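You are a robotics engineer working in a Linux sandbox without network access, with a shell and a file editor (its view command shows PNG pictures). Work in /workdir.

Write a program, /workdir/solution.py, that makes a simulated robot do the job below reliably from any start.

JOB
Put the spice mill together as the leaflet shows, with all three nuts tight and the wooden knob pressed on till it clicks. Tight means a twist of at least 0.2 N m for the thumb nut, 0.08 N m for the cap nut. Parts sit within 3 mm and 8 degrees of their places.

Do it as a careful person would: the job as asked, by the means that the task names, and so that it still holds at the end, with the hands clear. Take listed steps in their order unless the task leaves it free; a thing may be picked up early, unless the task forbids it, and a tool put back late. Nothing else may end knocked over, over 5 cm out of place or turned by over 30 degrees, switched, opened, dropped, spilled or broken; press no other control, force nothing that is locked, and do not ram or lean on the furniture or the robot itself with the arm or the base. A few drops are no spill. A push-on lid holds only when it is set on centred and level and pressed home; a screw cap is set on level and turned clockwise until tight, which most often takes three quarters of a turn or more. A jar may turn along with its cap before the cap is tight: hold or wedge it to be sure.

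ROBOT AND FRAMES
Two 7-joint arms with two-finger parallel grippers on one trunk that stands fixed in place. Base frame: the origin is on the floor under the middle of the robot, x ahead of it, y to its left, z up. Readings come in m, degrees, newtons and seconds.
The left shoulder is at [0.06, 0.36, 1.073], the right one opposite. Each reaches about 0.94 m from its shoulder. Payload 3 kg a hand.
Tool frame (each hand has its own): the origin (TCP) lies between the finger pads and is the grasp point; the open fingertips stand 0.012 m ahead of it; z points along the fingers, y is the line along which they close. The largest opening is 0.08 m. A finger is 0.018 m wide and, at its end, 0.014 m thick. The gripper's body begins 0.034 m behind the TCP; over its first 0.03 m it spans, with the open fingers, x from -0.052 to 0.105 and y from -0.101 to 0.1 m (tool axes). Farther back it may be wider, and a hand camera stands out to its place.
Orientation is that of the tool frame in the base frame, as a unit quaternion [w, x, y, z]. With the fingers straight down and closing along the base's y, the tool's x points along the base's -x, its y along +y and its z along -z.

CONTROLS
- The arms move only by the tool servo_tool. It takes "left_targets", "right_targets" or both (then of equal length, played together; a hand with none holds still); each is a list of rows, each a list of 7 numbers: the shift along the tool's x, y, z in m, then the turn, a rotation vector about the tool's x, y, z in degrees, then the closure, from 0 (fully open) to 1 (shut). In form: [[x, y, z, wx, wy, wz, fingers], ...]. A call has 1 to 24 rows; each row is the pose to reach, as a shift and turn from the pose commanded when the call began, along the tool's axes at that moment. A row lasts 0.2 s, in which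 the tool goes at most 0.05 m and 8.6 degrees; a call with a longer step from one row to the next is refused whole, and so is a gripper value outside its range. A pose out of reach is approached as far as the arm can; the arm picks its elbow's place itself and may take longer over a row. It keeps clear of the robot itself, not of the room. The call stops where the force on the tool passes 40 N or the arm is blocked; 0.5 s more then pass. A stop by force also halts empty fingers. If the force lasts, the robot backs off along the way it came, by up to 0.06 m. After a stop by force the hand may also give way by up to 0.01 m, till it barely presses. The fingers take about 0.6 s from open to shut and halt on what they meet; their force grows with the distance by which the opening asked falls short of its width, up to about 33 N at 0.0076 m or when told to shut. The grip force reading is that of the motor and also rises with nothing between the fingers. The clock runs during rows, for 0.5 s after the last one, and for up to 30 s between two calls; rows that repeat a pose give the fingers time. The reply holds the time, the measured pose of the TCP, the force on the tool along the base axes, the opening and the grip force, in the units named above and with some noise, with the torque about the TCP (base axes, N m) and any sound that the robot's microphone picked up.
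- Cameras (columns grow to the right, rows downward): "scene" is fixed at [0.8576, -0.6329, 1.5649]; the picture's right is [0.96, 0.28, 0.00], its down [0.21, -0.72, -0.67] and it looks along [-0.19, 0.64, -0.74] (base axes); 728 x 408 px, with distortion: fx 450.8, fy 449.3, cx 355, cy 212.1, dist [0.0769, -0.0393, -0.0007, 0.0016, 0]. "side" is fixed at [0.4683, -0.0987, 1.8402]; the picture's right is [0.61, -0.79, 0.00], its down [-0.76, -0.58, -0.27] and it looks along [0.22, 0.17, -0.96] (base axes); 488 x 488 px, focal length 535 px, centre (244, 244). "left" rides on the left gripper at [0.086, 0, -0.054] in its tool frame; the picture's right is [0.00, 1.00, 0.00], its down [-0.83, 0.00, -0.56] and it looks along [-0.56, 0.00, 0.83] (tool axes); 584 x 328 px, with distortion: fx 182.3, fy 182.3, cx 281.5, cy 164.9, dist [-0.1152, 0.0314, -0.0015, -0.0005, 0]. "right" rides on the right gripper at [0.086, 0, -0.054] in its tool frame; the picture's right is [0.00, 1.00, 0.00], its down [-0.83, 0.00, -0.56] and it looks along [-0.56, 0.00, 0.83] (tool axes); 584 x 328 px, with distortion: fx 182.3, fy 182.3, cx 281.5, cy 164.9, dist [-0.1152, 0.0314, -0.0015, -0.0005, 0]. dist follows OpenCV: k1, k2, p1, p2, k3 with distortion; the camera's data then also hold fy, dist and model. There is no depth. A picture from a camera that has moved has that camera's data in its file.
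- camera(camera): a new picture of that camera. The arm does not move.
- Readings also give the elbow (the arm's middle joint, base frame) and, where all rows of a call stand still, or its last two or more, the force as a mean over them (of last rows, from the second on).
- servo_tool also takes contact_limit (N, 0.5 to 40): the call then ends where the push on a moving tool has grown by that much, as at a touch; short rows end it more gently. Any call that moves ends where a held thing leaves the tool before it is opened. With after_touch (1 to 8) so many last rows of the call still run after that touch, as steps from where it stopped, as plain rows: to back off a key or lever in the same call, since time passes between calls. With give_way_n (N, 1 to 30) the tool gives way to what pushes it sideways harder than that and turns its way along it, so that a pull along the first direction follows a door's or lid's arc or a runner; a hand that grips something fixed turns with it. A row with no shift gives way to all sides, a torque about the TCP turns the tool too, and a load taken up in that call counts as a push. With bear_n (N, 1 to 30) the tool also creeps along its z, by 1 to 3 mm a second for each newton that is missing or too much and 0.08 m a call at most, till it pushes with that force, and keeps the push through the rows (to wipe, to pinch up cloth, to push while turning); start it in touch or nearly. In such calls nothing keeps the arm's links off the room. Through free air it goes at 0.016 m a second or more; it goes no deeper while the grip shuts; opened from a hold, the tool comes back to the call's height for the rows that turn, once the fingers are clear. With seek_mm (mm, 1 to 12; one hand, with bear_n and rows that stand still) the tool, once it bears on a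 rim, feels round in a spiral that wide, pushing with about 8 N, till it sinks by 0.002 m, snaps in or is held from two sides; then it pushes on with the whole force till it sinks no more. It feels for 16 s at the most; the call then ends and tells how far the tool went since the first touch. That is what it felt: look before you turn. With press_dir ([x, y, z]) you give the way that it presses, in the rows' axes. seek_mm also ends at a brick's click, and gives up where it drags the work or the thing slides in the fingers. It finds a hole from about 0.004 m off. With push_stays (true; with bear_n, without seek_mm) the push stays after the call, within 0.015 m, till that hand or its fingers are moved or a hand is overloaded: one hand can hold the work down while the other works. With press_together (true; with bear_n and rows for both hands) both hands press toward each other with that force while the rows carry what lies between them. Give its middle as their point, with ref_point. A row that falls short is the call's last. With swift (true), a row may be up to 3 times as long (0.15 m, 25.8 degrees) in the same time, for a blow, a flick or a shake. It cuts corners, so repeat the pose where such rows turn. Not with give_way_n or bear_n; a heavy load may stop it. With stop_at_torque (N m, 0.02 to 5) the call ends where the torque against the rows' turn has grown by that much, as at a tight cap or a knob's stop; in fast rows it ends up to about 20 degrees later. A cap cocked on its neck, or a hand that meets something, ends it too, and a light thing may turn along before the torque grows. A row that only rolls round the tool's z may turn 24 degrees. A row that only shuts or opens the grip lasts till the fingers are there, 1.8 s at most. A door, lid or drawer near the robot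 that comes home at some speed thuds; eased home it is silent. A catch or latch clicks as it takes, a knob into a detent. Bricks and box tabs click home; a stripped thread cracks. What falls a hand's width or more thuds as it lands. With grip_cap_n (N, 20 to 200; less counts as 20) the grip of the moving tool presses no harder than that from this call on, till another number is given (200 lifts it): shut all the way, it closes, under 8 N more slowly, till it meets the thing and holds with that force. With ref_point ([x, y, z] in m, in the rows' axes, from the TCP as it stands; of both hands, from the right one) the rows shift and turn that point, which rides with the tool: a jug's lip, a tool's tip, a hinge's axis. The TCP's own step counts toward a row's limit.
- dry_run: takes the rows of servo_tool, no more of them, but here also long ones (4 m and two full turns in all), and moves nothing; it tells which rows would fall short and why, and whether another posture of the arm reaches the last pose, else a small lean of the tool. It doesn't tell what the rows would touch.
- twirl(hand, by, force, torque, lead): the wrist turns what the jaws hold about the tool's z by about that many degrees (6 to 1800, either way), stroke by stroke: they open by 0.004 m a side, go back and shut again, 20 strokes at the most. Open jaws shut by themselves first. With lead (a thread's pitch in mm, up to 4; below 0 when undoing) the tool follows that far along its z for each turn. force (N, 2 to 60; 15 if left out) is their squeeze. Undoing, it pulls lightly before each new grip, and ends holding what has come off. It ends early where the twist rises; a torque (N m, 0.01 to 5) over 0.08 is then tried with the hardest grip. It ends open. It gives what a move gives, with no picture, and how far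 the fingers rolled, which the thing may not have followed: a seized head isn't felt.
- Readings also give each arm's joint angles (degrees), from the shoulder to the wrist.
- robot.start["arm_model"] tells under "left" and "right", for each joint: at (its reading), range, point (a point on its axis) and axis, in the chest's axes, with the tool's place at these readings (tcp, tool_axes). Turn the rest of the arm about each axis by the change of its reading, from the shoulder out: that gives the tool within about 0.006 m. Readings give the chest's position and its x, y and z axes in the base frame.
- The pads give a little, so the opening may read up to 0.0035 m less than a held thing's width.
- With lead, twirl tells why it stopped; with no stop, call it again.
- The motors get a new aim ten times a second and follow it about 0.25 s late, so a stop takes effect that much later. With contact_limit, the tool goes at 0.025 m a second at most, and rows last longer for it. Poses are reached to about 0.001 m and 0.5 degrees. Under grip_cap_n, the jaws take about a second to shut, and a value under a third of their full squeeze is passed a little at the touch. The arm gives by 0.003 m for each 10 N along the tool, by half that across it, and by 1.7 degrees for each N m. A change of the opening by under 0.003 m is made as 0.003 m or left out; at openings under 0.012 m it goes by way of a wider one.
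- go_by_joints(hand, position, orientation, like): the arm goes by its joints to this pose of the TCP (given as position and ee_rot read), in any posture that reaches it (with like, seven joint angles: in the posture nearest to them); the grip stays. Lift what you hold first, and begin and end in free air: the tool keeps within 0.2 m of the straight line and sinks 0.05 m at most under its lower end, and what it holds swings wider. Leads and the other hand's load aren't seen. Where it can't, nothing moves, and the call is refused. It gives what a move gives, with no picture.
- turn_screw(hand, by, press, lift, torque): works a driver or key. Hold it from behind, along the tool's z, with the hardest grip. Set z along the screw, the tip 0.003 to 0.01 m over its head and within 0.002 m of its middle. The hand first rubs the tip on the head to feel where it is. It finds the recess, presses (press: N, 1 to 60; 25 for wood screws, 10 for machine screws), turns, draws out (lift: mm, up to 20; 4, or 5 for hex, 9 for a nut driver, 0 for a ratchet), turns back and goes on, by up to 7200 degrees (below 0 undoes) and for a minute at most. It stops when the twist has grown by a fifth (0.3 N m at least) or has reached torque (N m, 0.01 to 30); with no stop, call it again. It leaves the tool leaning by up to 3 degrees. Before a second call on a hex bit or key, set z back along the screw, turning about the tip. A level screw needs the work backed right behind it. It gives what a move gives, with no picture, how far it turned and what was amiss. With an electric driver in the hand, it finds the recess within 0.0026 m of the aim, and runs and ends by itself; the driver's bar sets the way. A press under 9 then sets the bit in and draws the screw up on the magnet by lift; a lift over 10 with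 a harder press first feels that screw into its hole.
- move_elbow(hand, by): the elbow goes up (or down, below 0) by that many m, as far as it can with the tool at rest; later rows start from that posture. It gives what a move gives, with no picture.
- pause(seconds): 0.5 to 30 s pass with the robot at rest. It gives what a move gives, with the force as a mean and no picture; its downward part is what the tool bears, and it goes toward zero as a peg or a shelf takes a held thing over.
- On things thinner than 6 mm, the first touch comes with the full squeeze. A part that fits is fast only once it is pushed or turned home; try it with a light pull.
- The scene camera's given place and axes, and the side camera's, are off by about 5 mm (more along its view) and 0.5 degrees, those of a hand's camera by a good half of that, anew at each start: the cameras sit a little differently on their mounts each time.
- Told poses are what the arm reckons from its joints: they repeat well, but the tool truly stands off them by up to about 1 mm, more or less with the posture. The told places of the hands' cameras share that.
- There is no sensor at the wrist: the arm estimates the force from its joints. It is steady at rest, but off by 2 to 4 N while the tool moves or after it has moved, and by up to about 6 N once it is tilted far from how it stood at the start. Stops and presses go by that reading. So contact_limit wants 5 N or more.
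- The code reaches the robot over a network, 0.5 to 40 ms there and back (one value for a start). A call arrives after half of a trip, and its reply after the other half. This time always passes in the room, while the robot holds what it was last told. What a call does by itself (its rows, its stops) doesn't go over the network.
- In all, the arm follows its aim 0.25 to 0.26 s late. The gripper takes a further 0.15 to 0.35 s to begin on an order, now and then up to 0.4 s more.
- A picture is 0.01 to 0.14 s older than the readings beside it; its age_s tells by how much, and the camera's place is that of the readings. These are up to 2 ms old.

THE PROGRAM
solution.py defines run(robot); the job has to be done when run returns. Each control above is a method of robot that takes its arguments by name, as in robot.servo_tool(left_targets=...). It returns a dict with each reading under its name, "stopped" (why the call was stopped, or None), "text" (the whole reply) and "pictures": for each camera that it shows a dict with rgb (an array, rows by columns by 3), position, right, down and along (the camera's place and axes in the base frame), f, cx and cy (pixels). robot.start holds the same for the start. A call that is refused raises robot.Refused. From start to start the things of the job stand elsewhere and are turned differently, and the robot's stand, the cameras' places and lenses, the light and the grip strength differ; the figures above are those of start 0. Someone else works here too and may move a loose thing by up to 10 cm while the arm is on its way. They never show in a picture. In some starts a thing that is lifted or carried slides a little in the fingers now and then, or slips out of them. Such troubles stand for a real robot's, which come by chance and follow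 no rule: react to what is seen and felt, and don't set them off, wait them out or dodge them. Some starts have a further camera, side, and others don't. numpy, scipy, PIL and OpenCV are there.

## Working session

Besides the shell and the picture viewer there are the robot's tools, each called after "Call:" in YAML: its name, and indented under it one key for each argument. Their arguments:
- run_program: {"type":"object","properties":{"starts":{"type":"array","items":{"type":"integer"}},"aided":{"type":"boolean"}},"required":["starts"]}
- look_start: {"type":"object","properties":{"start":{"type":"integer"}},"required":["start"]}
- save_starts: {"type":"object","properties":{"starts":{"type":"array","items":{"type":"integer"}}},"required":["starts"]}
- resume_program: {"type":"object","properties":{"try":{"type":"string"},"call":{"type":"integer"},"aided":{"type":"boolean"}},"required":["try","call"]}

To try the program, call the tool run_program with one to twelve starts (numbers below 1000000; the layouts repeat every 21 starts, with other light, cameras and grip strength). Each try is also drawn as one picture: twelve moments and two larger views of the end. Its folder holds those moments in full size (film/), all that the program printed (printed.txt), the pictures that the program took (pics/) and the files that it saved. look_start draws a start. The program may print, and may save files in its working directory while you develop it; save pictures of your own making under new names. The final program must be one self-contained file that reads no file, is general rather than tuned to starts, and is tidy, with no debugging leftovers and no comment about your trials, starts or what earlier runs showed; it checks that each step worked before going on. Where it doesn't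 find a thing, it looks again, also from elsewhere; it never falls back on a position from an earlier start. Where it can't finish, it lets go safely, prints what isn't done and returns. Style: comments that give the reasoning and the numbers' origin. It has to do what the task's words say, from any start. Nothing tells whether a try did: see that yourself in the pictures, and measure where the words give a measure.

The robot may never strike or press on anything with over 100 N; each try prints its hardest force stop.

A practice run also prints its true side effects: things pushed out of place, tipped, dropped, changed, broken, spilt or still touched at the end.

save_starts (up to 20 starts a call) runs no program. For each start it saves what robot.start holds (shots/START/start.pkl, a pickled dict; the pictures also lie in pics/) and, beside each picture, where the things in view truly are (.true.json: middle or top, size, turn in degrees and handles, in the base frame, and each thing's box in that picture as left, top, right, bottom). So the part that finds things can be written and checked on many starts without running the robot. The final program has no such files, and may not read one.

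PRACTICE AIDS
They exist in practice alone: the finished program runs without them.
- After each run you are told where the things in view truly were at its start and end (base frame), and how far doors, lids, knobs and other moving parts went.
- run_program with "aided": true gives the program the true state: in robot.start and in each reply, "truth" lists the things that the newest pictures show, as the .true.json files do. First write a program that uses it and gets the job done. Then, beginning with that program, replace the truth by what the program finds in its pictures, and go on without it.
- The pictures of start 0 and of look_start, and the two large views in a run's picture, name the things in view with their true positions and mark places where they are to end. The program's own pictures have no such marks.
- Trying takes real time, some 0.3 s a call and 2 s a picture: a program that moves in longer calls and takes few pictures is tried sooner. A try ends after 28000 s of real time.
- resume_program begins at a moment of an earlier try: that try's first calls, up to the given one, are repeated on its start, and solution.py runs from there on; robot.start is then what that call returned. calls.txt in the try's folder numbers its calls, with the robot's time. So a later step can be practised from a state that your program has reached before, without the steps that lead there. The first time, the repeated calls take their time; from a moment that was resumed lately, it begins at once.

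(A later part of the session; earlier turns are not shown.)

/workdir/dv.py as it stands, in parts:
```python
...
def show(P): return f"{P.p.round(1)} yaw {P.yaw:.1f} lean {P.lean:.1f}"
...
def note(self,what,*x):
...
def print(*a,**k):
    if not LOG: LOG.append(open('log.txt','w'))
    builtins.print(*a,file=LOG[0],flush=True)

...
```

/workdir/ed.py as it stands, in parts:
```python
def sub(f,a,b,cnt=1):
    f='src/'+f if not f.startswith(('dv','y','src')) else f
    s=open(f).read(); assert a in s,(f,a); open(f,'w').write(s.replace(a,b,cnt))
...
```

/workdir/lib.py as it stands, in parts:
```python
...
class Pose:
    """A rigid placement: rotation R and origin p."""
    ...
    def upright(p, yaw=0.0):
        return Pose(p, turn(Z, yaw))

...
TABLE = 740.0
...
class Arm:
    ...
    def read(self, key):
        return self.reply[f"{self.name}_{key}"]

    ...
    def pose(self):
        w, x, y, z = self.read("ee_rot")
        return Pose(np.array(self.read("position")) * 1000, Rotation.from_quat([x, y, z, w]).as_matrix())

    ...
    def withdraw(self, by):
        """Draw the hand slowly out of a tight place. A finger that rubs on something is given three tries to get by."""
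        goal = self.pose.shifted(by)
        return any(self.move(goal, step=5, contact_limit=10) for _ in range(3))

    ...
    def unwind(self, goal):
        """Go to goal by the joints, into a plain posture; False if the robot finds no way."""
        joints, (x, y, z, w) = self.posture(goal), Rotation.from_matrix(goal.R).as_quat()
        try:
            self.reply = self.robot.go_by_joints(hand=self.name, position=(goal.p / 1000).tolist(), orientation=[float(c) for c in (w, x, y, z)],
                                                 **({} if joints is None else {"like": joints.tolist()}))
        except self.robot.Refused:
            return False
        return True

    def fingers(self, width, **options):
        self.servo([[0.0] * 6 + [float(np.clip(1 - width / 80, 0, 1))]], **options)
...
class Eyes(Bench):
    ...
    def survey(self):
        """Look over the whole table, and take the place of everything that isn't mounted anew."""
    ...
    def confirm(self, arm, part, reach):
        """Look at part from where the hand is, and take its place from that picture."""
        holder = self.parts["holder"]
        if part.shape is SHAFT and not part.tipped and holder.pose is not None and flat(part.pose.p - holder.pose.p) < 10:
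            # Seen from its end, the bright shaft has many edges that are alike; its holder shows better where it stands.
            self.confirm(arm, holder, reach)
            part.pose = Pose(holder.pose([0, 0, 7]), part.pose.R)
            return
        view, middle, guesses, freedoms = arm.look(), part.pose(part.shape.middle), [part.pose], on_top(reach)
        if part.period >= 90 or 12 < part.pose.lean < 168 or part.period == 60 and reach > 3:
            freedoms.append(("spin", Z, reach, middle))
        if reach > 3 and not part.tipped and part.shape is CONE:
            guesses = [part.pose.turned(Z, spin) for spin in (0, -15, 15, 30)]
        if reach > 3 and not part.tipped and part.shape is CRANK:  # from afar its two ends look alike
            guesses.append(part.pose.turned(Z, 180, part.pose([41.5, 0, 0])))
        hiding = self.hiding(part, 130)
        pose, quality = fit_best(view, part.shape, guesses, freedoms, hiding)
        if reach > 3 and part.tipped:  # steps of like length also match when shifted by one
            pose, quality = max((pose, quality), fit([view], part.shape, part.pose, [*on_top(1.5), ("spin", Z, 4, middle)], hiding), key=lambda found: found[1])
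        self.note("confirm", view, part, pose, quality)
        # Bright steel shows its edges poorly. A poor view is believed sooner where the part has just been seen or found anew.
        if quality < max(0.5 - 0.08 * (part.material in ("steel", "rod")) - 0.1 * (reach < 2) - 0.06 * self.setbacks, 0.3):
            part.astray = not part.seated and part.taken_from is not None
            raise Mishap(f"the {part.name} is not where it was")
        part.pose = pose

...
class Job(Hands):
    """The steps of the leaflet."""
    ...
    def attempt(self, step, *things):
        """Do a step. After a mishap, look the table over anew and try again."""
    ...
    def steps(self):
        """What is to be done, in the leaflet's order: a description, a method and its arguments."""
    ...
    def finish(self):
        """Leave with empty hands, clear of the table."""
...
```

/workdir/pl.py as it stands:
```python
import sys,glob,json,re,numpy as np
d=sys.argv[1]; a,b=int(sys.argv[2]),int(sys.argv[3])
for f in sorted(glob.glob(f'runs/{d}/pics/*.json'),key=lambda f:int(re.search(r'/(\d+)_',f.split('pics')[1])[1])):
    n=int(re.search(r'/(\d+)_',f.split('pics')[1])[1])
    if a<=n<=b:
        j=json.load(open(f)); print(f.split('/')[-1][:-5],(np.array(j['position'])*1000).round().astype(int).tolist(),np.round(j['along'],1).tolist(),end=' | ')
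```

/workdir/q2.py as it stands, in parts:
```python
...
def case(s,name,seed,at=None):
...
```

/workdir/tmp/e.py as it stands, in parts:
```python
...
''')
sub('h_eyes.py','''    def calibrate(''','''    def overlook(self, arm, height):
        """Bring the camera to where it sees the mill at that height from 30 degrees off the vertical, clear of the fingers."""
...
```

Call:
run_program:
  starts: [1053,1054,1055,1056,1057,1058,1059,1060,1061,1062,1063]

```text
start 1053: the program ran to its end; ended at 1628 s after 747 calls; force stops 0; side effects: none; picture: runs/060_start1053/film.png
truly, at the start (base frame, m): mill case middle [0.743, 0.07, 0.82], turned -105.0 degrees; spice drawer middle [0.69, 0.24, 0.761], turned -88.0 degrees; mill shaft middle [0.858, 0.214, 0.813], turned -84.0 degrees; cone burr middle [0.739, 0.315, 0.752], turned -69.0 degrees; ring burr middle [0.621, 0.35, 0.75], turned -125.0 degrees; brass hopper middle [0.844, 0.392, 0.761], turned -109.0 degrees; iron bridge middle [0.881, -0.144, 0.745], turned -89.0 degrees; bronze bush middle [0.831, -0.064, 0.75], turned -103.0 degrees; spacer ring middle [0.782, -0.083, 0.746], turned -78.0 degrees; crank arm middle [0.684, -0.118, 0.753], turned -74.0 degrees; thumb nut middle [0.799, -0.246, 0.748], turned -104.0 degrees; thumb nut middle [0.741, -0.211, 0.748], turned -112.0 degrees; cap nut middle [0.783, -0.297, 0.751], turned -72.0 degrees; wooden knob middle [0.606, -0.109, 0.757], turned -52.0 degrees
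truly, at the end (base frame, m): mill case middle [0.742, 0.07, 0.82], turned -105.0 degrees; spice drawer middle [0.72, 0.077, 0.775], turned -105.0 degrees; mill shaft middle [0.743, 0.07, 0.866], turned -105.0 degrees; cone burr middle [0.743, 0.07, 0.836], turned -105.0 degrees; ring burr middle [0.742, 0.07, 0.834], turned 134.0 degrees; brass hopper middle [0.743, 0.07, 0.858], turned -132.0 degrees; iron bridge middle [0.743, 0.071, 0.885], turned -105.0 degrees; bronze bush middle [0.743, 0.07, 0.89], turned -90.0 degrees; spacer ring middle [0.743, 0.07, 0.906], turned -107.0 degrees; crank arm middle [0.733, 0.03, 0.924], turned -105.0 degrees; thumb nut middle [0.755, 0.118, 0.897], turned -114.0 degrees; thumb nut middle [0.729, 0.022, 0.897], turned -132.0 degrees; cap nut middle [0.743, 0.07, 0.933], turned -33.0 degrees; wooden knob middle [0.722, -0.012, 0.937], turned -46.0 degrees; star knob middle [0.67, 0.695, 0.751], turned -90.0 degrees
setback: the cap nut is not where it was
the spice mill is put together

start 1054: the program ran to its end; ended at 1616 s after 746 calls; force stops 0; side effects: none; picture: runs/060_start1054/film.png
truly, at the start (base frame, m): mill case middle [0.781, 0.046, 0.82], turned -77.0 degrees; spice drawer middle [0.625, 0.243, 0.761], turned -98.0 degrees; mill shaft middle [0.783, 0.222, 0.813], turned -73.0 degrees; cone burr middle [0.743, 0.308, 0.752], turned -103.0 degrees; ring burr middle [0.636, 0.344, 0.75], turned -124.0 degrees; brass hopper middle [0.904, 0.304, 0.761], turned -94.0 degrees; iron bridge middle [0.837, -0.152, 0.745], turned -76.0 degrees; bronze bush middle [0.756, -0.101, 0.75], turned -107.0 degrees; spacer ring middle [0.761, -0.155, 0.746], turned -105.0 degrees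; crank arm middle [0.661, -0.038, 0.753], turned -79.0 degrees; thumb nut middle [0.777, -0.223, 0.748], turned -108.0 degrees; thumb nut middle [0.813, -0.312, 0.748], turned -85.0 degrees; cap nut middle [0.899, -0.299, 0.751], turned -82.0 degrees; wooden knob middle [0.714, -0.3, 0.757], turned -122.0 degrees; shaft holder middle [0.783, 0.222, 0.753], turned -73.0 degrees
truly, at the end (base frame, m): mill case middle [0.757, 0.053, 0.82], turned -77.0 degrees; spice drawer middle [0.734, 0.048, 0.775], turned -77.0 degrees; mill shaft middle [0.757, 0.053, 0.866], turned -78.0 degrees; cone burr middle [0.757, 0.053, 0.836], turned -76.0 degrees; ring burr middle [0.757, 0.053, 0.834], turned 163.0 degrees; brass hopper middle [0.758, 0.054, 0.858], turned -114.0 degrees; iron bridge middle [0.757, 0.053, 0.885], turned 103.0 degrees; bronze bush middle [0.757, 0.053, 0.89], turned -121.0 degrees; spacer ring middle [0.758, 0.053, 0.906], turned -83.0 degrees; crank arm middle [0.766, 0.011, 0.924], turned -78.0 degrees; thumb nut middle [0.768, 0.004, 0.897], turned -93.0 degrees; thumb nut middle [0.746, 0.102, 0.897], turned -63.0 degrees; cap nut middle [0.757, 0.052, 0.933], turned -17.0 degrees; wooden knob middle [0.775, -0.032, 0.936], turned -100.0 degrees; star knob middle [0.67, 0.695, 0.751], turned -90.0 degrees; shaft holder middle [0.783, 0.222, 0.753], turned -73.0 degrees
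the spice mill is put together

start 1055: the program ran to its end; ended at 1994 s after 1005 calls; force stops 0; side effects: none; picture: runs/060_start1055/film.png
truly, at the start (base frame, m): mill case middle [0.753, 0.057, 0.82], turned -62.0 degrees; spice drawer middle [0.71, 0.221, 0.761], turned -78.0 degrees; mill shaft middle [0.82, 0.206, 0.813], turned -84.0 degrees; cone burr middle [0.786, 0.339, 0.752], turned -98.0 degrees; ring burr middle [0.687, 0.362, 0.75], turned -66.0 degrees; brass hopper middle [0.923, 0.3, 0.761], turned -82.0 degrees; iron bridge middle [0.824, -0.135, 0.745], turned -97.0 degrees; bronze bush middle [0.698, -0.092, 0.75], turned -70.0 degrees; spacer ring middle [0.761, -0.154, 0.746], turned -90.0 degrees; crank arm middle [0.593, -0.068, 0.753], turned -84.0 degrees; thumb nut middle [0.725, -0.216, 0.748], turned -115.0 degrees; thumb nut middle [0.779, -0.279, 0.748], turned -67.0 degrees; cap nut middle [0.727, -0.298, 0.751], turned -105.0 degrees; wooden knob middle [0.661, -0.181, 0.757], turned -62.0 degrees; shaft holder middle [0.82, 0.206, 0.753], turned -84.0 degrees
truly, at the end (base frame, m): mill case middle [0.754, 0.057, 0.82], turned -62.0 degrees; spice drawer middle [0.733, 0.046, 0.775], turned -62.0 degrees; mill shaft middle [0.754, 0.058, 0.866], turned -63.0 degrees; cone burr middle [0.754, 0.057, 0.836], turned -62.0 degrees; ring burr middle [0.754, 0.057, 0.834], turned -122.0 degrees; brass hopper middle [0.755, 0.057, 0.858], turned -60.0 degrees; iron bridge middle [0.754, 0.057, 0.885], turned -62.0 degrees; bronze bush middle [0.754, 0.058, 0.89], turned -47.0 degrees; spacer ring middle [0.754, 0.057, 0.906], turned -77.0 degrees; crank arm middle [0.773, 0.021, 0.924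], turned -64.0 degrees; thumb nut middle [0.777, 0.013, 0.897], turned -122.0 degrees; thumb nut middle [0.73, 0.101, 0.897], turned -54.0 degrees; cap nut middle [0.754, 0.058, 0.933], turned -26.0 degrees; wooden knob middle [0.792, -0.018, 0.937], turned 162.0 degrees; star knob middle [0.67, 0.695, 0.751], turned -90.0 degrees
setback: the drawer is not where it was
setback: the left arm was held up on its way, or lost its load
setback: the left arm was held up on its way, or lost its load
the spice mill is put together

start 1056: the program ran to its end; ended at 1874 s after 966 calls; force stops 0; side effects: none; picture: runs/060_start1056/film.png
truly, at the start (base frame, m): mill case middle [0.777, 0.089, 0.82], turned -90.0 degrees; spice drawer middle [0.662, 0.221, 0.761], turned -85.0 degrees; mill shaft middle [0.776, 0.228, 0.813], turned -83.0 degrees; cone burr middle [0.758, 0.311, 0.752], turned -67.0 degrees; ring burr middle [0.709, 0.404, 0.75], turned -92.0 degrees; brass hopper middle [0.9, 0.318, 0.761], turned -89.0 degrees; iron bridge middle [0.857, -0.1, 0.745], turned -103.0 degrees; bronze bush middle [0.786, -0.108, 0.75], turned -94.0 degrees; spacer ring middle [0.731, -0.034, 0.746], turned -121.0 degrees; crank arm middle [0.708, -0.131, 0.753], turned -101.0 degrees; thumb nut middle [0.792, -0.202, 0.748], turned -110.0 degrees; thumb nut middle [0.857, -0.308, 0.748], turned -66.0 degrees; cap nut middle [0.717, -0.232, 0.751], turned -94.0 degrees; wooden knob middle [0.779, -0.283, 0.757], turned -108.0 degrees; shaft holder middle [0.776, 0.228, 0.753], turned -83.0 degrees
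truly, at the end (base frame, m): mill case middle [0.776, 0.089, 0.82], turned -89.0 degrees; spice drawer middle [0.752, 0.089, 0.775], turned -89.0 degrees; mill shaft middle [0.776, 0.089, 0.866], turned 150.0 degrees; cone burr middle [0.776, 0.089, 0.836], turned -150.0 degrees; ring burr middle [0.776, 0.089, 0.834], turned -149.0 degrees; brass hopper middle [0.777, 0.089, 0.858], turned 1.0 degrees; iron bridge middle [0.776, 0.089, 0.885], turned -89.0 degrees; bronze bush middle [0.776, 0.088, 0.89], turned -75.0 degrees; spacer ring middle [0.776, 0.088, 0.906], turned -135.0 degrees; crank arm middle [0.777, 0.046, 0.924], turned -90.0 degrees; thumb nut middle [0.776, 0.039, 0.897], turned -103.0 degrees; thumb nut middle [0.775, 0.139, 0.897], turned -28.0 degrees; cap nut middle [0.777, 0.088, 0.933], turned -113.0 degrees; wooden knob middle [0.777, 0.002, 0.936], turned -81.0 degrees; shaft holder middle [0.776, 0.228, 0.753], turned -83.0 degrees; star knob middle [0.67, 0.695, 0.751], turned -90.0 degrees
setback: the left arm was held up on its way, or lost its load
setback: the left arm was held up on its way, or lost its load
setback: the bridge was held up or lost
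the spice mill is put together

start 1057: the program ran to its end; ended at 1602 s after 746 calls; force stops 0; side effects: none; picture: runs/060_start1057/film.png
truly, at the start (base frame, m): mill case middle [0.804, 0.091, 0.82], turned -88.0 degrees; spice drawer middle [0.648, 0.158, 0.761], turned -100.0 degrees; mill shaft middle [0.811, 0.232, 0.813], turned -64.0 degrees; cone burr middle [0.741, 0.319, 0.752], turned -102.0 degrees; ring burr middle [0.689, 0.374, 0.75], turned -90.0 degrees; brass hopper middle [0.841, 0.363, 0.761], turned -89.0 degrees; iron bridge middle [0.848, -0.106, 0.745], turned -94.0 degrees; bronze bush middle [0.784, -0.06, 0.75], turned -78.0 degrees; spacer ring middle [0.686, -0.107, 0.746], turned -117.0 degrees; crank arm middle [0.622, -0.004, 0.753], turned -70.0 degrees; thumb nut middle [0.789, -0.205, 0.748], turned -108.0 degrees; thumb nut middle [0.825, -0.329, 0.748], turned -62.0 degrees; cap nut middle [0.777, -0.273, 0.751], turned -110.0 degrees; wooden knob middle [0.677, -0.219, 0.757], turned -120.0 degrees; shaft holder middle [0.811, 0.232, 0.753], turned -64.0 degrees
truly, at the end (base frame, m): mill case middle [0.789, 0.091, 0.82], turned -91.0 degrees; spice drawer middle [0.765, 0.092, 0.775], turned -91.0 degrees; mill shaft middle [0.789, 0.091, 0.866], turned -90.0 degrees; cone burr middle [0.789, 0.092, 0.836], turned -151.0 degrees; ring burr middle [0.789, 0.091, 0.834], turned -151.0 degrees; brass hopper middle [0.789, 0.091, 0.858], turned -108.0 degrees; iron bridge middle [0.789, 0.092, 0.885], turned 89.0 degrees; bronze bush middle [0.789, 0.091, 0.89], turned -105.0 degrees; spacer ring middle [0.789, 0.091, 0.906], turned -82.0 degrees; crank arm middle [0.789,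 0.049, 0.924], turned -90.0 degrees; thumb nut middle [0.788, 0.041, 0.897], turned -146.0 degrees; thumb nut middle [0.789, 0.141, 0.897], turned -66.0 degrees; cap nut middle [0.79, 0.091, 0.933], turned -39.0 degrees; wooden knob middle [0.789, 0.006, 0.937], turned -90.0 degrees; star knob middle [0.67, 0.695, 0.751], turned -90.0 degrees; shaft holder middle [0.811, 0.232, 0.753], turned -64.0 degrees
the spice mill is put together

start 1058: the program ran to its end; ended at 1788 s after 870 calls; force stops 0; side effects: none; picture: runs/060_start1058/film.png
truly, at the start (base frame, m): mill case middle [0.751, 0.073, 0.82], turned -98.0 degrees; spice drawer middle [0.623, 0.218, 0.761], turned -96.0 degrees; mill shaft middle [0.792, 0.242, 0.813], turned -67.0 degrees; cone burr middle [0.772, 0.356, 0.752], turned -71.0 degrees; ring burr middle [0.653, 0.362, 0.75], turned -61.0 degrees; brass hopper middle [0.88, 0.366, 0.761], turned -111.0 degrees; iron bridge middle [0.822, -0.152, 0.745], turned -78.0 degrees; bronze bush middle [0.641, 0.056, 0.75], turned -74.0 degrees; spacer ring middle [0.74, -0.092, 0.746], turned -68.0 degrees; crank arm middle [0.612, -0.132, 0.753], turned -123.0 degrees; thumb nut middle [0.737, -0.208, 0.748], turned -69.0 degrees; thumb nut middle [0.702, -0.287, 0.748], turned -73.0 degrees; cap nut middle [0.799, -0.249, 0.751], turned -88.0 degrees; wooden knob middle [0.665, -0.215, 0.757], turned -103.0 degrees; shaft holder middle [0.792, 0.242, 0.753], turned -67.0 degrees
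truly, at the end (base frame, m): mill case middle [0.751, 0.073, 0.82], turned -97.0 degrees; spice drawer middle [0.728, 0.075, 0.775], turned -97.0 degrees; mill shaft middle [0.751, 0.073, 0.866], turned -97.0 degrees; cone burr middle [0.751, 0.073, 0.836], turned -99.0 degrees; ring burr middle [0.751, 0.073, 0.834], turned -158.0 degrees; brass hopper middle [0.752, 0.072, 0.858], turned -135.0 degrees; iron bridge middle [0.752, 0.074, 0.885], turned -97.0 degrees; bronze bush middle [0.752, 0.073, 0.89], turned -81.0 degrees; spacer ring middle [0.752, 0.073, 0.906], turned 177.0 degrees; crank arm middle [0.746, 0.032, 0.924], turned -98.0 degrees; thumb nut middle [0.757, 0.123, 0.897], turned -14.0 degrees; thumb nut middle [0.744, 0.023, 0.897], turned -78.0 degrees; cap nut middle [0.752, 0.073, 0.933], turned -53.0 degrees; wooden knob middle [0.741, -0.011, 0.937], turned -88.0 degrees; shaft holder middle [0.792, 0.242, 0.753], turned -67.0 degrees; star knob middle [0.67, 0.695, 0.751], turned -90.0 degrees
setback: the right arm was held up on its way, or lost its load
setback: the right arm was held up on its way, or lost its load
the spice mill is put together

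start 1059: the program ran to its end; ended at 1606 s after 817 calls; force stops 0; side effects: none; picture: runs/060_start1059/film.png
truly, at the start (base frame, m): mill case middle [0.755, 0.069, 0.82], turned -78.0 degrees; spice drawer middle [0.715, 0.216, 0.761], turned -81.0 degrees; mill shaft middle [0.827, 0.252, 0.813], turned -81.0 degrees; cone burr middle [0.758, 0.294, 0.752], turned -63.0 degrees; ring burr middle [0.599, 0.306, 0.75], turned -68.0 degrees; brass hopper middle [0.873, 0.372, 0.761], turned -53.0 degrees; iron bridge middle [0.826, -0.152, 0.745], turned -89.0 degrees; bronze bush middle [0.641, -0.026, 0.75], turned -105.0 degrees; spacer ring middle [0.756, -0.172, 0.746], turned -95.0 degrees; crank arm middle [0.676, -0.133, 0.753], turned -114.0 degrees; thumb nut middle [0.768, -0.232, 0.748], turned -91.0 degrees; thumb nut middle [0.803, -0.341, 0.748], turned -78.0 degrees; cap nut middle [0.878, -0.292, 0.751], turned -114.0 degrees; wooden knob middle [0.578, -0.151, 0.757], turned -100.0 degrees; shaft holder middle [0.827, 0.252, 0.753], turned -81.0 degrees
truly, at the end (base frame, m): mill case middle [0.755, 0.07, 0.82], turned -78.0 degrees; spice drawer middle [0.732, 0.065, 0.775], turned -78.0 degrees; mill shaft middle [0.755, 0.07, 0.866], turned -80.0 degrees; cone burr middle [0.755, 0.07, 0.836], turned -80.0 degrees; ring burr middle [0.755, 0.07, 0.834], turned -78.0 degrees; brass hopper middle [0.755, 0.069, 0.858], turned -72.0 degrees; iron bridge middle [0.754, 0.069, 0.885], turned -78.0 degrees; bronze bush middle [0.755, 0.07, 0.89], turned -93.0 degrees; spacer ring middle [0.755, 0.07, 0.906], turned -68.0 degrees; crank arm middle [0.762, 0.029, 0.924], turned -80.0 degrees; thumb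 nut middle [0.765, 0.021, 0.897], turned -81.0 degrees; thumb nut middle [0.745, 0.119, 0.897], turned -57.0 degrees; cap nut middle [0.755, 0.07, 0.933], turned -49.0 degrees; wooden knob middle [0.77, -0.014, 0.937], turned -90.0 degrees; star knob middle [0.67, 0.695, 0.751], turned -90.0 degrees; shaft holder middle [0.827, 0.252, 0.753], turned -81.0 degrees
setback: the drawer is not where it was
the spice mill is put together

start 1060: the program ran to its end; ended at 1810 s after 929 calls; force stops 0; side effects: none; picture: runs/060_start1060/film.png
truly, at the start (base frame, m): mill case middle [0.785, 0.053, 0.82], turned -77.0 degrees; spice drawer middle [0.68, 0.251, 0.761], turned -87.0 degrees; mill shaft middle [0.83, 0.245, 0.813], turned -105.0 degrees; cone burr middle [0.753, 0.379, 0.752], turned -83.0 degrees; ring burr middle [0.621, 0.374, 0.75], turned -68.0 degrees; brass hopper middle [0.856, 0.352, 0.761], turned -80.0 degrees; iron bridge middle [0.832, -0.15, 0.745], turned -91.0 degrees; bronze bush middle [0.703, -0.092, 0.75], turned -118.0 degrees; spacer ring middle [0.751, -0.121, 0.746], turned -106.0 degrees; crank arm middle [0.6, -0.024, 0.753], turned -91.0 degrees; thumb nut middle [0.775, -0.237, 0.748], turned -105.0 degrees; thumb nut middle [0.649, -0.297, 0.748], turned -107.0 degrees; cap nut middle [0.72, -0.285, 0.751], turned -81.0 degrees; wooden knob middle [0.721, -0.178, 0.757], turned -96.0 degrees
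truly, at the end (base frame, m): mill case middle [0.758, 0.062, 0.82], turned -78.0 degrees; spice drawer middle [0.735, 0.058, 0.775], turned -78.0 degrees; mill shaft middle [0.758, 0.062, 0.866], turned -78.0 degrees; cone burr middle [0.758, 0.063, 0.836], turned -80.0 degrees; ring burr middle [0.758, 0.061, 0.834], turned -138.0 degrees; brass hopper middle [0.758, 0.061, 0.858], turned -85.0 degrees; iron bridge middle [0.758, 0.062, 0.885], turned -78.0 degrees; bronze bush middle [0.758, 0.062, 0.89], turned -95.0 degrees; spacer ring middle [0.758, 0.063, 0.906], turned -89.0 degrees; crank arm middle [0.767, 0.022, 0.924], turned -78.0 degrees; thumb nut middle [0.769, 0.013, 0.897], turned -106.0 degrees; thumb nut middle [0.747, 0.111, 0.897], turned -102.0 degrees; cap nut middle [0.759, 0.063, 0.933], turned 3.0 degrees; wooden knob middle [0.776, -0.021, 0.937], turned -94.0 degrees; star knob middle [0.67, 0.695, 0.751], turned -90.0 degrees; shaft holder middle [0.83, 0.245, 0.753], turned -105.0 degrees
setback: the knob does not go onto its place
the spice mill is put together

start 1061: the program ran to its end; ended at 1050 s after 852 calls; force stops 0; side effects: none; picture: runs/060_start1061/film.png
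truly, at the start (base frame, m): mill case middle [0.795, 0.034, 0.82], turned -101.0 degrees; spice drawer middle [0.677, 0.175, 0.761], turned -91.0 degrees; mill shaft middle [0.856, 0.184, 0.813], turned -81.0 degrees; cone burr middle [0.648, 0.342, 0.752], turned -113.0 degrees; ring burr middle [0.771, 0.251, 0.75], turned -78.0 degrees; brass hopper middle [0.899, 0.317, 0.761], turned -88.0 degrees; iron bridge middle [0.837, -0.158, 0.745], turned -109.0 degrees; bronze bush middle [0.711, -0.089, 0.75], turned -93.0 degrees; spacer ring middle [0.666, -0.156, 0.746], turned -117.0 degrees; crank arm middle [0.628, -0.062, 0.753], turned -111.0 degrees; thumb nut middle [0.764, -0.213, 0.748], turned -101.0 degrees; thumb nut middle [0.845, -0.332, 0.748], turned -89.0 degrees; cap nut middle [0.763, -0.284, 0.751], turned -60.0 degrees; wooden knob middle [0.677, -0.229, 0.757], turned -95.0 degrees; shaft holder middle [0.856, 0.184, 0.753], turned -81.0 degrees
truly, at the end (base frame, m): mill case middle [0.774, 0.039, 0.82], turned -104.0 degrees; spice drawer middle [0.751, 0.045, 0.775], turned -104.0 degrees; mill shaft middle [0.774, 0.039, 0.866], turned -98.0 degrees; cone burr middle [0.774, 0.039, 0.836], turned 142.0 degrees; ring burr middle [0.774, 0.039, 0.834], turned -104.0 degrees; brass hopper middle [0.774, 0.039, 0.858], turned -99.0 degrees; iron bridge middle [0.774, 0.038, 0.885], turned -104.0 degrees; bronze bush middle [0.665, -0.025, 0.751], turned -125.0 degrees; spacer ring middle [0.624, -0.13, 0.746], turned -118.0 degrees; crank arm middle [0.626, -0.062, 0.753], turned -109.0 degrees; thumb nut middle [0.771, -0.217, 0.748], turned -102.0 degrees; thumb nut middle [0.845, -0.332, 0.748], turned -89.0 degrees; cap nut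 middle [0.763, -0.284, 0.751], turned -60.0 degrees; wooden knob middle [0.677, -0.229, 0.757], turned -95.0 degrees; star knob middle [0.67, 0.695, 0.751], turned -90.0 degrees
setback: the right arm was held up on its way, or lost its load
setback: the right arm was held up on its way, or lost its load
setback: the bush is not where it was
setback: the bush is not where it was
setback: the fingers did not get the bush
setback: the fingers did not get the bush
setback: the fingers did not get the bush
setback: the fingers did not get the bush
setback: the fingers did not get the bush
setback: the fingers did not get the bush
not done: mount the bush; mount the thumb nut; mount the second thumb nut; tighten the second thumb nut; tighten the thumb nut; mount the spacer; mount the crank; mount the cap nut; tighten the cap nut; set the knob on; press the knob home; turn the crank along the bridge

start 1062: the program ran to its end; ended at 1601 s after 726 calls; force stops 0; side effects: none; picture: runs/060_start1062/film.png
truly, at the start (base frame, m): mill case middle [0.758, 0.096, 0.82], turned -81.0 degrees; spice drawer middle [0.68, 0.249, 0.761], turned -93.0 degrees; mill shaft middle [0.807, 0.235, 0.813], turned -112.0 degrees; cone burr middle [0.754, 0.332, 0.752], turned -117.0 degrees; ring burr middle [0.688, 0.324, 0.75], turned -88.0 degrees; brass hopper middle [0.837, 0.358, 0.761], turned -87.0 degrees; iron bridge middle [0.829, -0.134, 0.745], turned -96.0 degrees; bronze bush middle [0.874, -0.036, 0.75], turned -125.0 degrees; spacer ring middle [0.707, -0.038, 0.746], turned -114.0 degrees; crank arm middle [0.613, -0.043, 0.753], turned -80.0 degrees; thumb nut middle [0.716, -0.226, 0.748], turned -71.0 degrees; thumb nut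 middle [0.798, -0.294, 0.748], turned -125.0 degrees; cap nut middle [0.782, -0.239, 0.751], turned -59.0 degrees; wooden knob middle [0.627, -0.163, 0.757], turned -73.0 degrees; shaft holder middle [0.807, 0.235, 0.753], turned -112.0 degrees
truly, at the end (base frame, m): mill case middle [0.758, 0.096, 0.82], turned -81.0 degrees; spice drawer middle [0.735, 0.093, 0.775], turned -81.0 degrees; mill shaft middle [0.758, 0.096, 0.866], turned -142.0 degrees; cone burr middle [0.758, 0.096, 0.836], turned 38.0 degrees; ring burr middle [0.758, 0.096, 0.834], turned -141.0 degrees; brass hopper middle [0.759, 0.096, 0.858], turned -107.0 degrees; iron bridge middle [0.758, 0.095, 0.885], turned -81.0 degrees; bronze bush middle [0.758, 0.096, 0.89], turned -159.0 degrees; spacer ring middle [0.758, 0.096, 0.906], turned -99.0 degrees; crank arm middle [0.764, 0.055, 0.924], turned -82.0 degrees; thumb nut middle [0.765, 0.046, 0.897], turned -65.0 degrees; thumb nut middle [0.751, 0.145, 0.897], turned -112.0 degrees; cap nut middle [0.758, 0.096, 0.933], turned -32.0 degrees; wooden knob middle [0.77, 0.011, 0.937], turned -68.0 degrees; star knob middle [0.67, 0.695, 0.751], turned -90.0 degrees; shaft holder middle [0.807, 0.235, 0.753], turned -112.0 degrees
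setback: the cone was lost, or the arm fell short
the spice mill is put together

start 1063: the program ran to its end; ended at 1836 s after 930 calls; force stops 1, the hardest at 40 N; side effects: none; picture: runs/060_start1063/film.png
truly, at the start (base frame, m): mill case middle [0.792, 0.06, 0.82], turned -117.0 degrees; spice drawer middle [0.623, 0.253, 0.761], turned -78.0 degrees; mill shaft middle [0.834, 0.25, 0.813], turned -109.0 degrees; cone burr middle [0.815, 0.323, 0.752], turned -103.0 degrees; ring burr middle [0.669, 0.393, 0.75], turned -118.0 degrees; brass hopper middle [0.777, 0.404, 0.761], turned -88.0 degrees; iron bridge middle [0.855, -0.119, 0.745], turned -75.0 degrees; bronze bush middle [0.749, -0.092, 0.75], turned -60.0 degrees; spacer ring middle [0.795, -0.157, 0.746], turned -93.0 degrees; crank arm middle [0.631, 0.009, 0.753], turned -100.0 degrees; thumb nut middle [0.762, -0.226, 0.748], turned -96.0 degrees; thumb nut middle [0.687, -0.315, 0.748], turned -75.0 degrees; cap nut middle [0.83, -0.295, 0.751], turned -127.0 degrees; wooden knob middle [0.675, -0.23, 0.757], turned -111.0 degrees; shaft holder middle [0.834, 0.25, 0.753], turned -109.0 degrees
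truly, at the end (base frame, m): mill case middle [0.79, 0.059, 0.82], turned -117.0 degrees; spice drawer middle [0.769, 0.07, 0.775], turned -117.0 degrees; mill shaft middle [0.79, 0.06, 0.866], turned -117.0 degrees; cone burr middle [0.79, 0.06, 0.836], turned -56.0 degrees; ring burr middle [0.79, 0.059, 0.834], turned 62.0 degrees; brass hopper middle [0.79, 0.059, 0.858], turned -127.0 degrees; iron bridge middle [0.79, 0.06, 0.885], turned 63.0 degrees; bronze bush middle [0.79, 0.06, 0.89], turned -73.0 degrees; spacer ring middle [0.79, 0.06, 0.906], turned -68.0 degrees; crank arm middle [0.772, 0.023, 0.924], turned -115.0 degrees; thumb nut middle [0.768, 0.015, 0.897], turned -89.0 degrees; thumb nut middle [0.813, 0.104, 0.897], turned -36.0 degrees; cap nut middle [0.789, 0.061, 0.933], turned -75.0 degrees; wooden knob middle [0.753, -0.017, 0.937], turned -98.0 degrees; star knob middle [0.67, 0.695, 0.751], turned -90.0 degrees; shaft holder middle [0.834, 0.25, 0.753], turned -109.0 degrees
setback: the left arm was held up on its way, or lost its load
setback: the bridge is not where it was
the spice mill is put together
```

```bash
cd /workdir && grep -n "pause" runs/060_start1061/calls.txt; cat mt.py; python3 pl.py 060_start1061 780 900 | fold -w 220
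```

```text
269:269 353.9 s pause
362:362 495.4 s pause
458:458 631.0 s pause
508:508 686.9 s pause
565:565 749.0 s pause
625:625 813.8 s pause
681:681 871.3 s pause
736:736 928.5 s pause
791:791 983.8 s pause
848:848 1041.6 s pause
import sys,cv2,numpy as np
out,d=sys.argv[1:3]; ims=[]
for n in sys.argv[3:]:
    im=cv2.imread(f'{d}/pics/{n}.png'); im=cv2.resize(im,(584,328)); cv2.putText(im,n,(5,20),0,0.7,(0,255,255),2); ims.append(im)
while len(ims)%3: ims.append(ims[0]*0)
cv2.imwrite(out,np.vstack([np.hstack(ims[i:i+3]) for i in range(0,len(ims),3)]))
782_right [708, -27, 909] [0.0, -0.0, -1.0] | 784_right [709, -28, 882] [0.0, -0.0, -1.0] | 786_right [708, -28, 861] [0.0, 0.0, -1.0] | 795_right [738, -295, 1056] [-0.2, 0.0, -1.0] | 798_right [740, -150, 1056] [-0.2, 
-0.0, -1.0] | 801_right [738, -4, 1055] [-0.2, -0.0, -1.0] | 804_right [820, -4, 1070] [0.0, 0.0, -1.0] | 807_right [819, -149, 1070] [0.0, -0.0, -1.0] | 810_right [820, -294, 1068] [0.0, -0.0, -1.0] | 816_left [738, 405
, 1055] [-0.2, -0.0, -1.0] | 819_left [739, 261, 1055] [-0.2, -0.0, -1.0] | 822_left [738, 115, 1056] [-0.2, 0.0, -1.0] | 825_left [819, 116, 1068] [0.0, -0.0, -1.0] | 828_left [819, 259, 1068] [0.0, -0.0, -1.0] | 831_le
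ft [818, 407, 1069] [0.0, -0.0, -1.0] | 838_right [704, -28, 908] [0.0, -0.0, -1.0] | 840_right [708, -29, 883] [0.0, -0.0, -1.0] | 842_right [708, -30, 862] [0.0, -0.0, -1.0] | 851_right [738, -250, 1055] [-0.2, 0.0, -1
.0] | 854_right [739, -104, 1056] [-0.2, 0.0, -1.0] | 857_right [739, 40, 1055] [-0.2, 0.0, -1.0] | 860_right [820, 41, 1070] [0.0, -0.0, -1.0] | 863_right [819, -104, 1069] [0.0, -0.0, -1.0] | 866_right [820, -250, 1071
] [0.0, -0.0, -1.0] | 872_left [738, 451, 1056] [-0.2, 0.0, -1.0] | 875_left [738, 304, 1056] [-0.2, -0.0, -1.0] | 878_left [739, 160, 1055] [-0.2, -0.0, -1.0] | 881_left [820, 159, 1068] [0.0, -0.0, -1.0] | 884_left [81
9, 304, 1070] [0.0, 0.0, -1.0] | 887_left [819, 450, 1069] [0.0, 0.0, -1.0] | 894_right [707, -33, 910] [0.0, 0.0, -1.0] | 896_right [706, -30, 882] [0.0, -0.0, -1.0] | 898_right [708, -31, 861] [0.0, -0.0, -1.0] | 
```

View /workdir/runs/060_start1061/film.png

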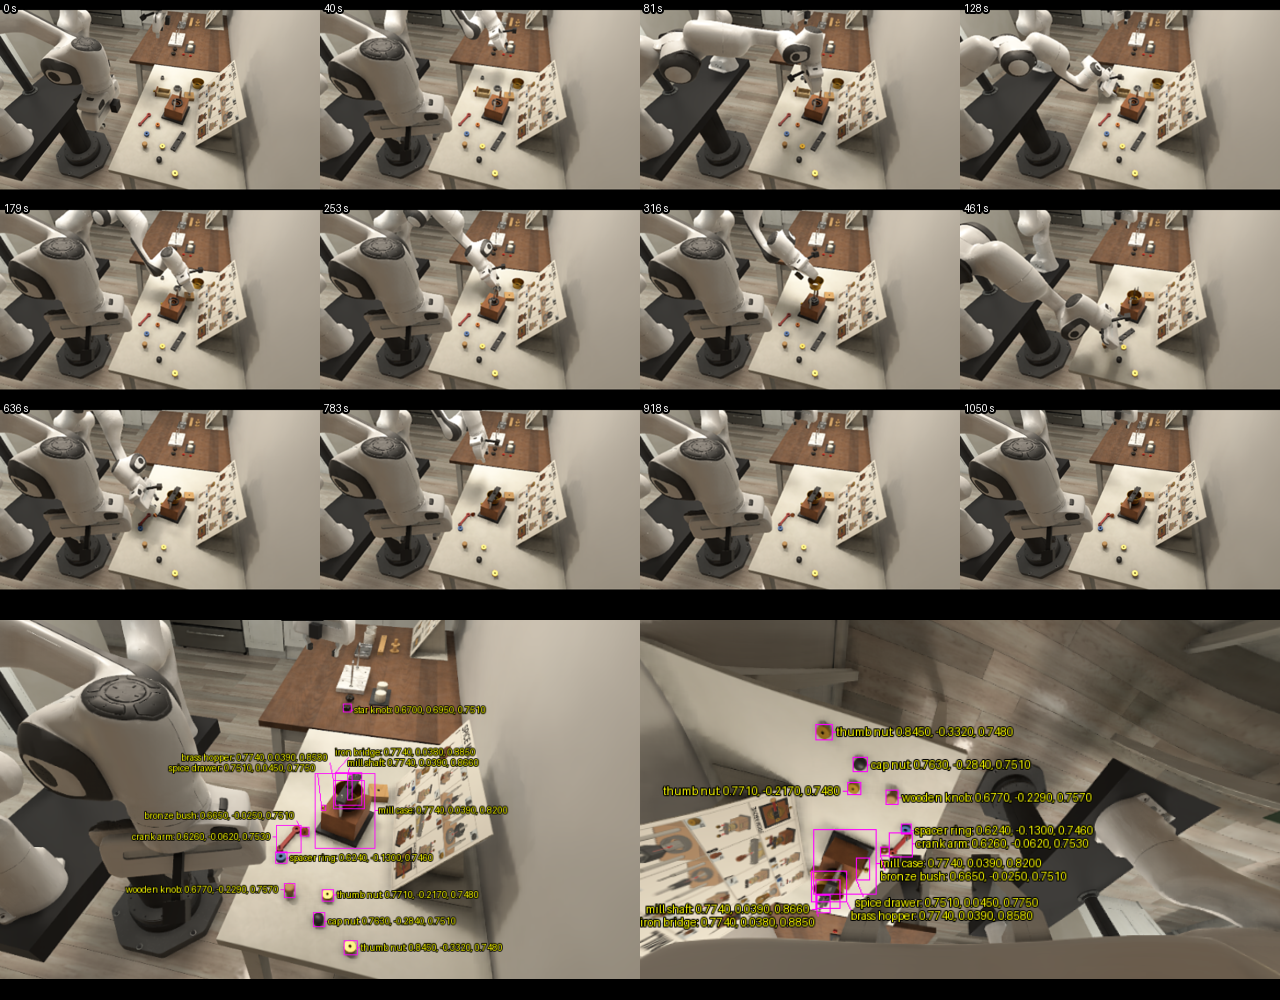

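```bash
cd /workdir && python3 pl.py 060_start1061 380 620 | fold -w 220; python3 - <<'E'
import cv2,numpy as np
ims=[]
for n in ['782_right','784_right','786_right','894_right','896_right','898_right']:
    im=cv2.imread(f'/workdir/runs/060_start1061/pics/{n}.png'); im=cv2.resize(im[130:300,190:390],None,fx=3,fy=3,interpolation=cv2.INTER_CUBIC); cv2.putText(im,n,(5,20),0,0.7,(0,255,255),2); ims.append(im)
cv2.imwrite('/workdir/tmp/a.png',np.vstack([np.hstack(ims[:3]),np.hstack(ims[3:])]))
E
```

```text
381_right [737, -69, 955] [0.1, 0.0, -1.0] | 385_right [779, -201, 956] [0.1, 0.0, -1.0] | 390_right [693, -242, 843] [0.4, 0.6, -0.7] | 392_right [692, -241, 817] [0.4, 0.6, -0.7] | 395_right [692, -242, 796] [0.4, 0.6,
 -0.7] | 409_right [739, -340, 1056] [-0.2, -0.0, -1.0] | 412_right [738, -195, 1056] [-0.2, 0.0, -1.0] | 415_right [739, -50, 1056] [-0.2, 0.0, -1.0] | 418_right [819, -49, 1070] [0.0, -0.0, -1.0] | 422_right [820, -196
, 1068] [0.0, 0.0, -1.0] | 425_right [820, -340, 1070] [0.0, 0.0, -1.0] | 431_left [738, 360, 1056] [-0.2, 0.0, -1.0] | 434_left [739, 215, 1055] [-0.2, -0.0, -1.0] | 437_left [738, 71, 1056] [-0.2, 0.0, -1.0] | 440_left
 [820, 70, 1067] [0.0, -0.0, -1.0] | 443_left [819, 215, 1069] [0.0, -0.0, -1.0] | 446_left [819, 360, 1069] [0.0, -0.0, -1.0] | 453_right [633, -194, 954] [0.1, 0.0, -1.0] | 457_right [625, -80, 955] [0.1, 0.0, -1.0] | 
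460_right [739, -160, 956] [0.1, 0.0, -1.0] | 466_right [628, -238, 844] [0.3, 0.6, -0.7] | 468_right [625, -236, 816] [0.3, 0.6, -0.7] | 470_right [626, -236, 796] [0.3, 0.6, -0.7] | 483_right [745, -79, 994] [0.2, 0.7,
 -0.7] | 495_right [673, 33, 1049] [0.2, 0.0, -1.0] | 502_left [706, -22, 914] [0.2, -0.0, -1.0] | 512_right [738, -249, 1057] [-0.2, -0.0, -1.0] | 515_right [739, -104, 1056] [-0.2, 0.0, -1.0] | 518_right [740, 40, 1056
] [-0.2, 0.0, -1.0] | 521_right [820, 41, 1070] [0.0, 0.0, -1.0] | 524_right [818, -104, 1069] [0.0, 0.0, -1.0] | 527_right [820, -250, 1070] [0.0, -0.0, -1.0] | 533_left [738, 450, 1055] [-0.2, -0.0, -1.0] | 536_left [7
38, 304, 1055] [-0.2, 0.0, -1.0] | 539_left [738, 161, 1056] [-0.2, -0.0, -1.0] | 542_left [820, 159, 1069] [0.0, 0.0, -1.0] | 546_left [820, 304, 1068] [0.0, -0.0, -1.0] | 549_left [819, 451, 1069] [0.0, -0.0, -1.0] | 5
54_left [704, -22, 913] [0.2, 0.0, -1.0] | 563_right [738, -340, 1057] [-0.2, -0.0, -1.0] | 566_right [739, -194, 1056] [-0.2, -0.0, -1.0] | 569_right [739, -51, 1056] [-0.3, 0.0, -1.0] | 573_right [820, -48, 1070] [0.0,
 0.0, -1.0] | 576_right [819, -194, 1069] [0.0, -0.0, -1.0] | 579_right [821, -340, 1069] [0.0, -0.0, -1.0] | 585_left [738, 360, 1056] [-0.2, -0.0, -1.0] | 588_left [739, 214, 1054] [-0.2, 0.0, -1.0] | 591_left [738, 70
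, 1056] [-0.2, -0.0, -1.0] | 594_left [819, 69, 1069] [0.0, 0.0, -1.0] | 597_left [819, 217, 1068] [0.0, -0.0, -1.0] | 600_left [819, 358, 1069] [0.0, 0.0, -1.0] | 605_left [706, -21, 914] [0.2, 0.0, -1.0] | 608_left [70
9, -21, 887] [0.2, 0.0, -1.0] | 610_left [709, -21, 866] [0.2, 0.0, -1.0] | 
```

View /workdir/tmp/a.png

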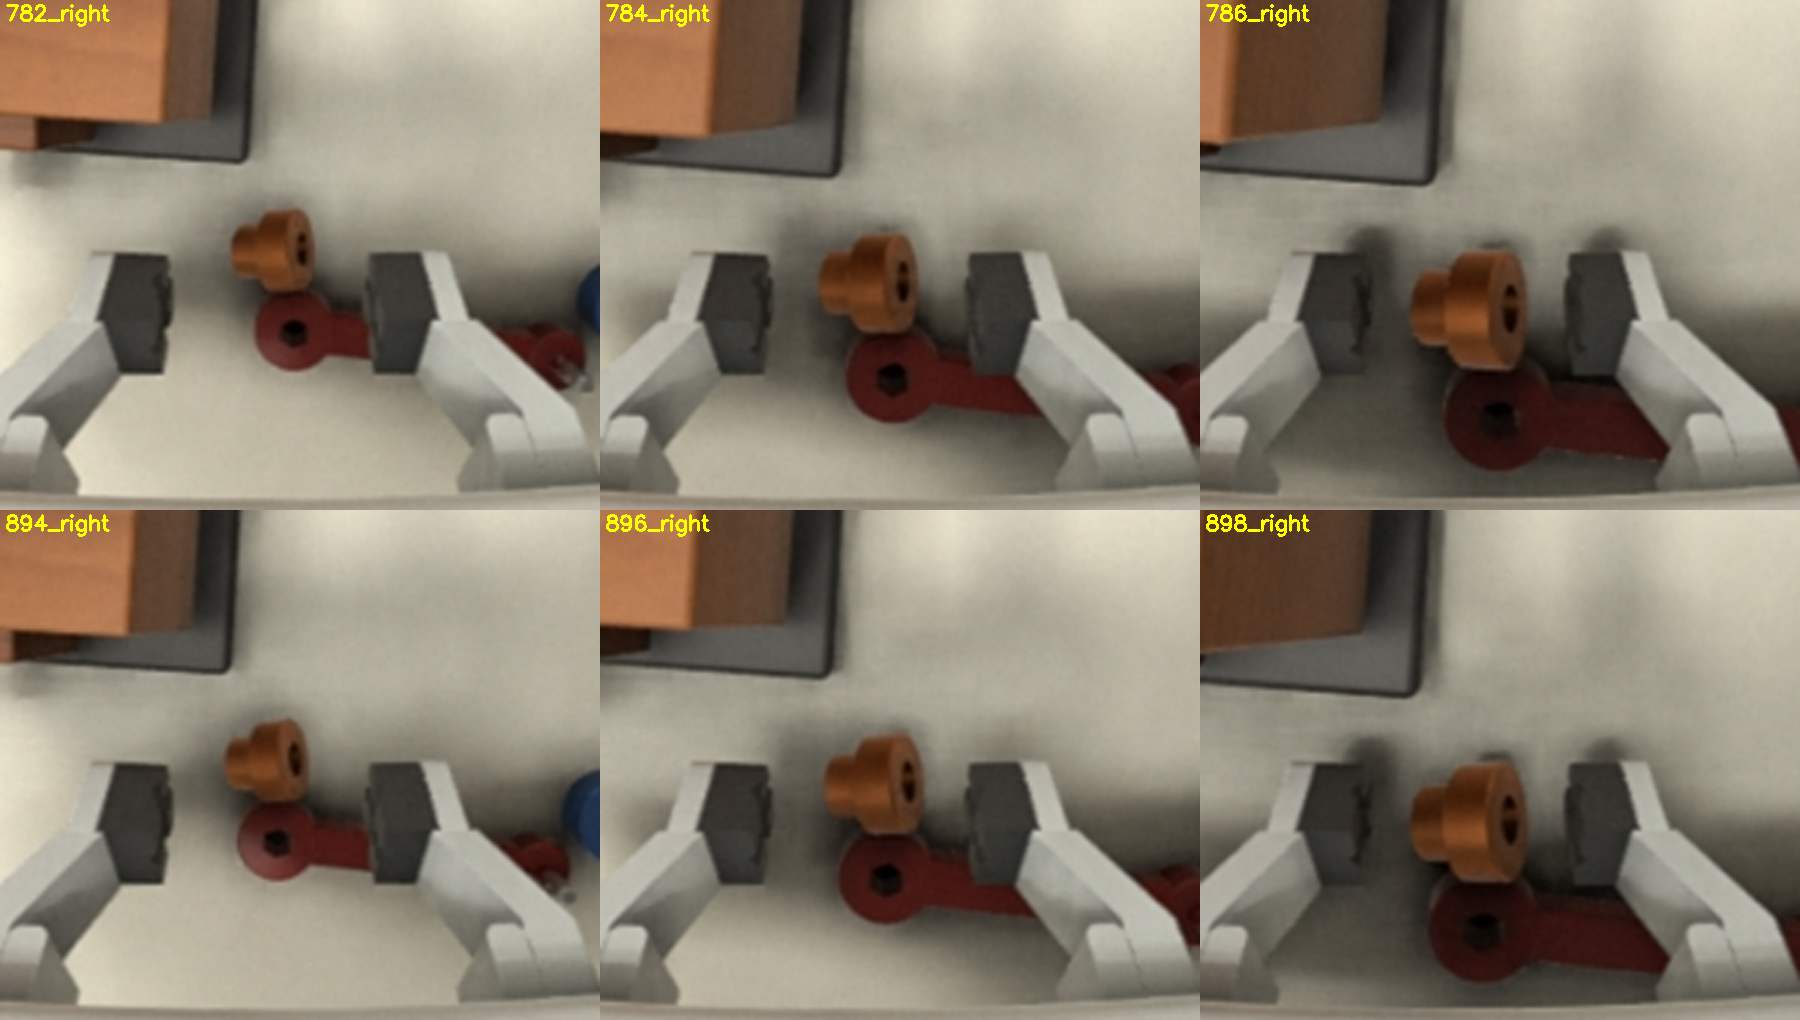

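```bash
cd /workdir && cat > e_.py <<'E'
from ed import *
sub('h_eyes.py','''            part.astray = not part.seated and part.taken_from is not None
''','''            part.astray = not part.seated and (part.taken_from is not None or self.setbacks > 0)
''')
sub('i_hands.py','''            return False
        for height in (22, 0):
''','''            return False
        part.astray = True  # if the grasp misses, it may lie otherwise than it seemed from above
        for height in (22, 0):
''')
E
python3 e_.py && ./mk.sh && grep -n "astray" lib.py | cut -c1-190; grep -n "pause" runs/060_start1063/calls.txt; cat > y12.py <<'E'

def run(robot):
    AIDED[0]='truth' in robot.start; job=Job(robot)
    done=['drawer','shaft','cone','ring','hopper','bridge']
    for n in done: job.parts[n].seated=True
    for a in job.arms:
        if a.pose.p[2]<1000: a.withdraw(Z*(1000-a.pose.p[2]))
    job.setbacks=3; job.survey()
    for n in done: job.parts[n].pose=job.case.pose@job.parts[n].seat
    for n in job.parts:
        if job.parts[n].holds and n not in done: job.parts[n].pose=None; job.parts[n].astray=False
    job.survey()
    b=job.parts['bush']; print('bush as seen',b.pose and show(b.pose)); b.pose=Pose.upright([665,-25,TABLE]); b.astray=False
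    for step in list(job.steps())[8:9]:
        if not job.attempt(*step[1:]): break
        job.note("done",step)
    job.finish(); builtins.print('mishaps', open('log.txt').read().count('MISHAP'))
E
cat lib.py dv.py y12.py > solution.py
```

```text
667:        self.seated, self.astray = False, False  # astray: it may have fallen over
998:        if self.part.astray:
1075:        """Points all over the things. One that was taken and is now astray may be anywhere, but most likely at its seat."""
1076:        unseen = [part for part in self.parts.values() if part.pose is None and part.astray and part.taken_from and part not in but]
1278:        part.pose, part.astray = (pose, False) if merit > least else (None, True)
1285:        merit, pose = (0, None) if part.astray or part.shape is SHAFT else search.best(part.rests[:1])
1314:                part.astray |= part.tipped
1317:                part.pose = pose if merit > self.FOUND + 0.04 and not part.astray else None
1318:        # What is astray comes last, when all else is accounted for.
1319:        for part in sorted(wanted, key=lambda part: part.astray):
1324:                part.pose, part.astray = (standing, False) if merit > 0.3 else (None, True)
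1356:            part.astray = not part.seated and (part.taken_from is not None or self.setbacks > 0)
1416:        """See how high part has come to rest over its seat; it counts as seated, as caught higher up, or as astray.
1438:        part.astray = quality < (0.52 if expected else 0.8 if part.shape is RING else 0.62) or high < -7
1439:        part.seated = not part.astray and high < {CRANK: 7, SHAFT: 2}.get(part.shape, 4.5)
1440:        part.pose = None if part.astray else Pose.upright(rest.p + Z * high * (not part.seated), pose.yaw)
1572:        part.astray = True  # if the grasp misses, it may lie otherwise than it seemed from above
1587:        arm.load, arm.girth, part.pose, part.astray = part, arm.width, None, False
2109:                part.astray = True
2112:                arm.load, part.pose, part.astray = None, arm.pose @ arm.held, True
229:229 319.2 s pause
415:415 545.2 s pause
926:926 1828.3 s pause
```

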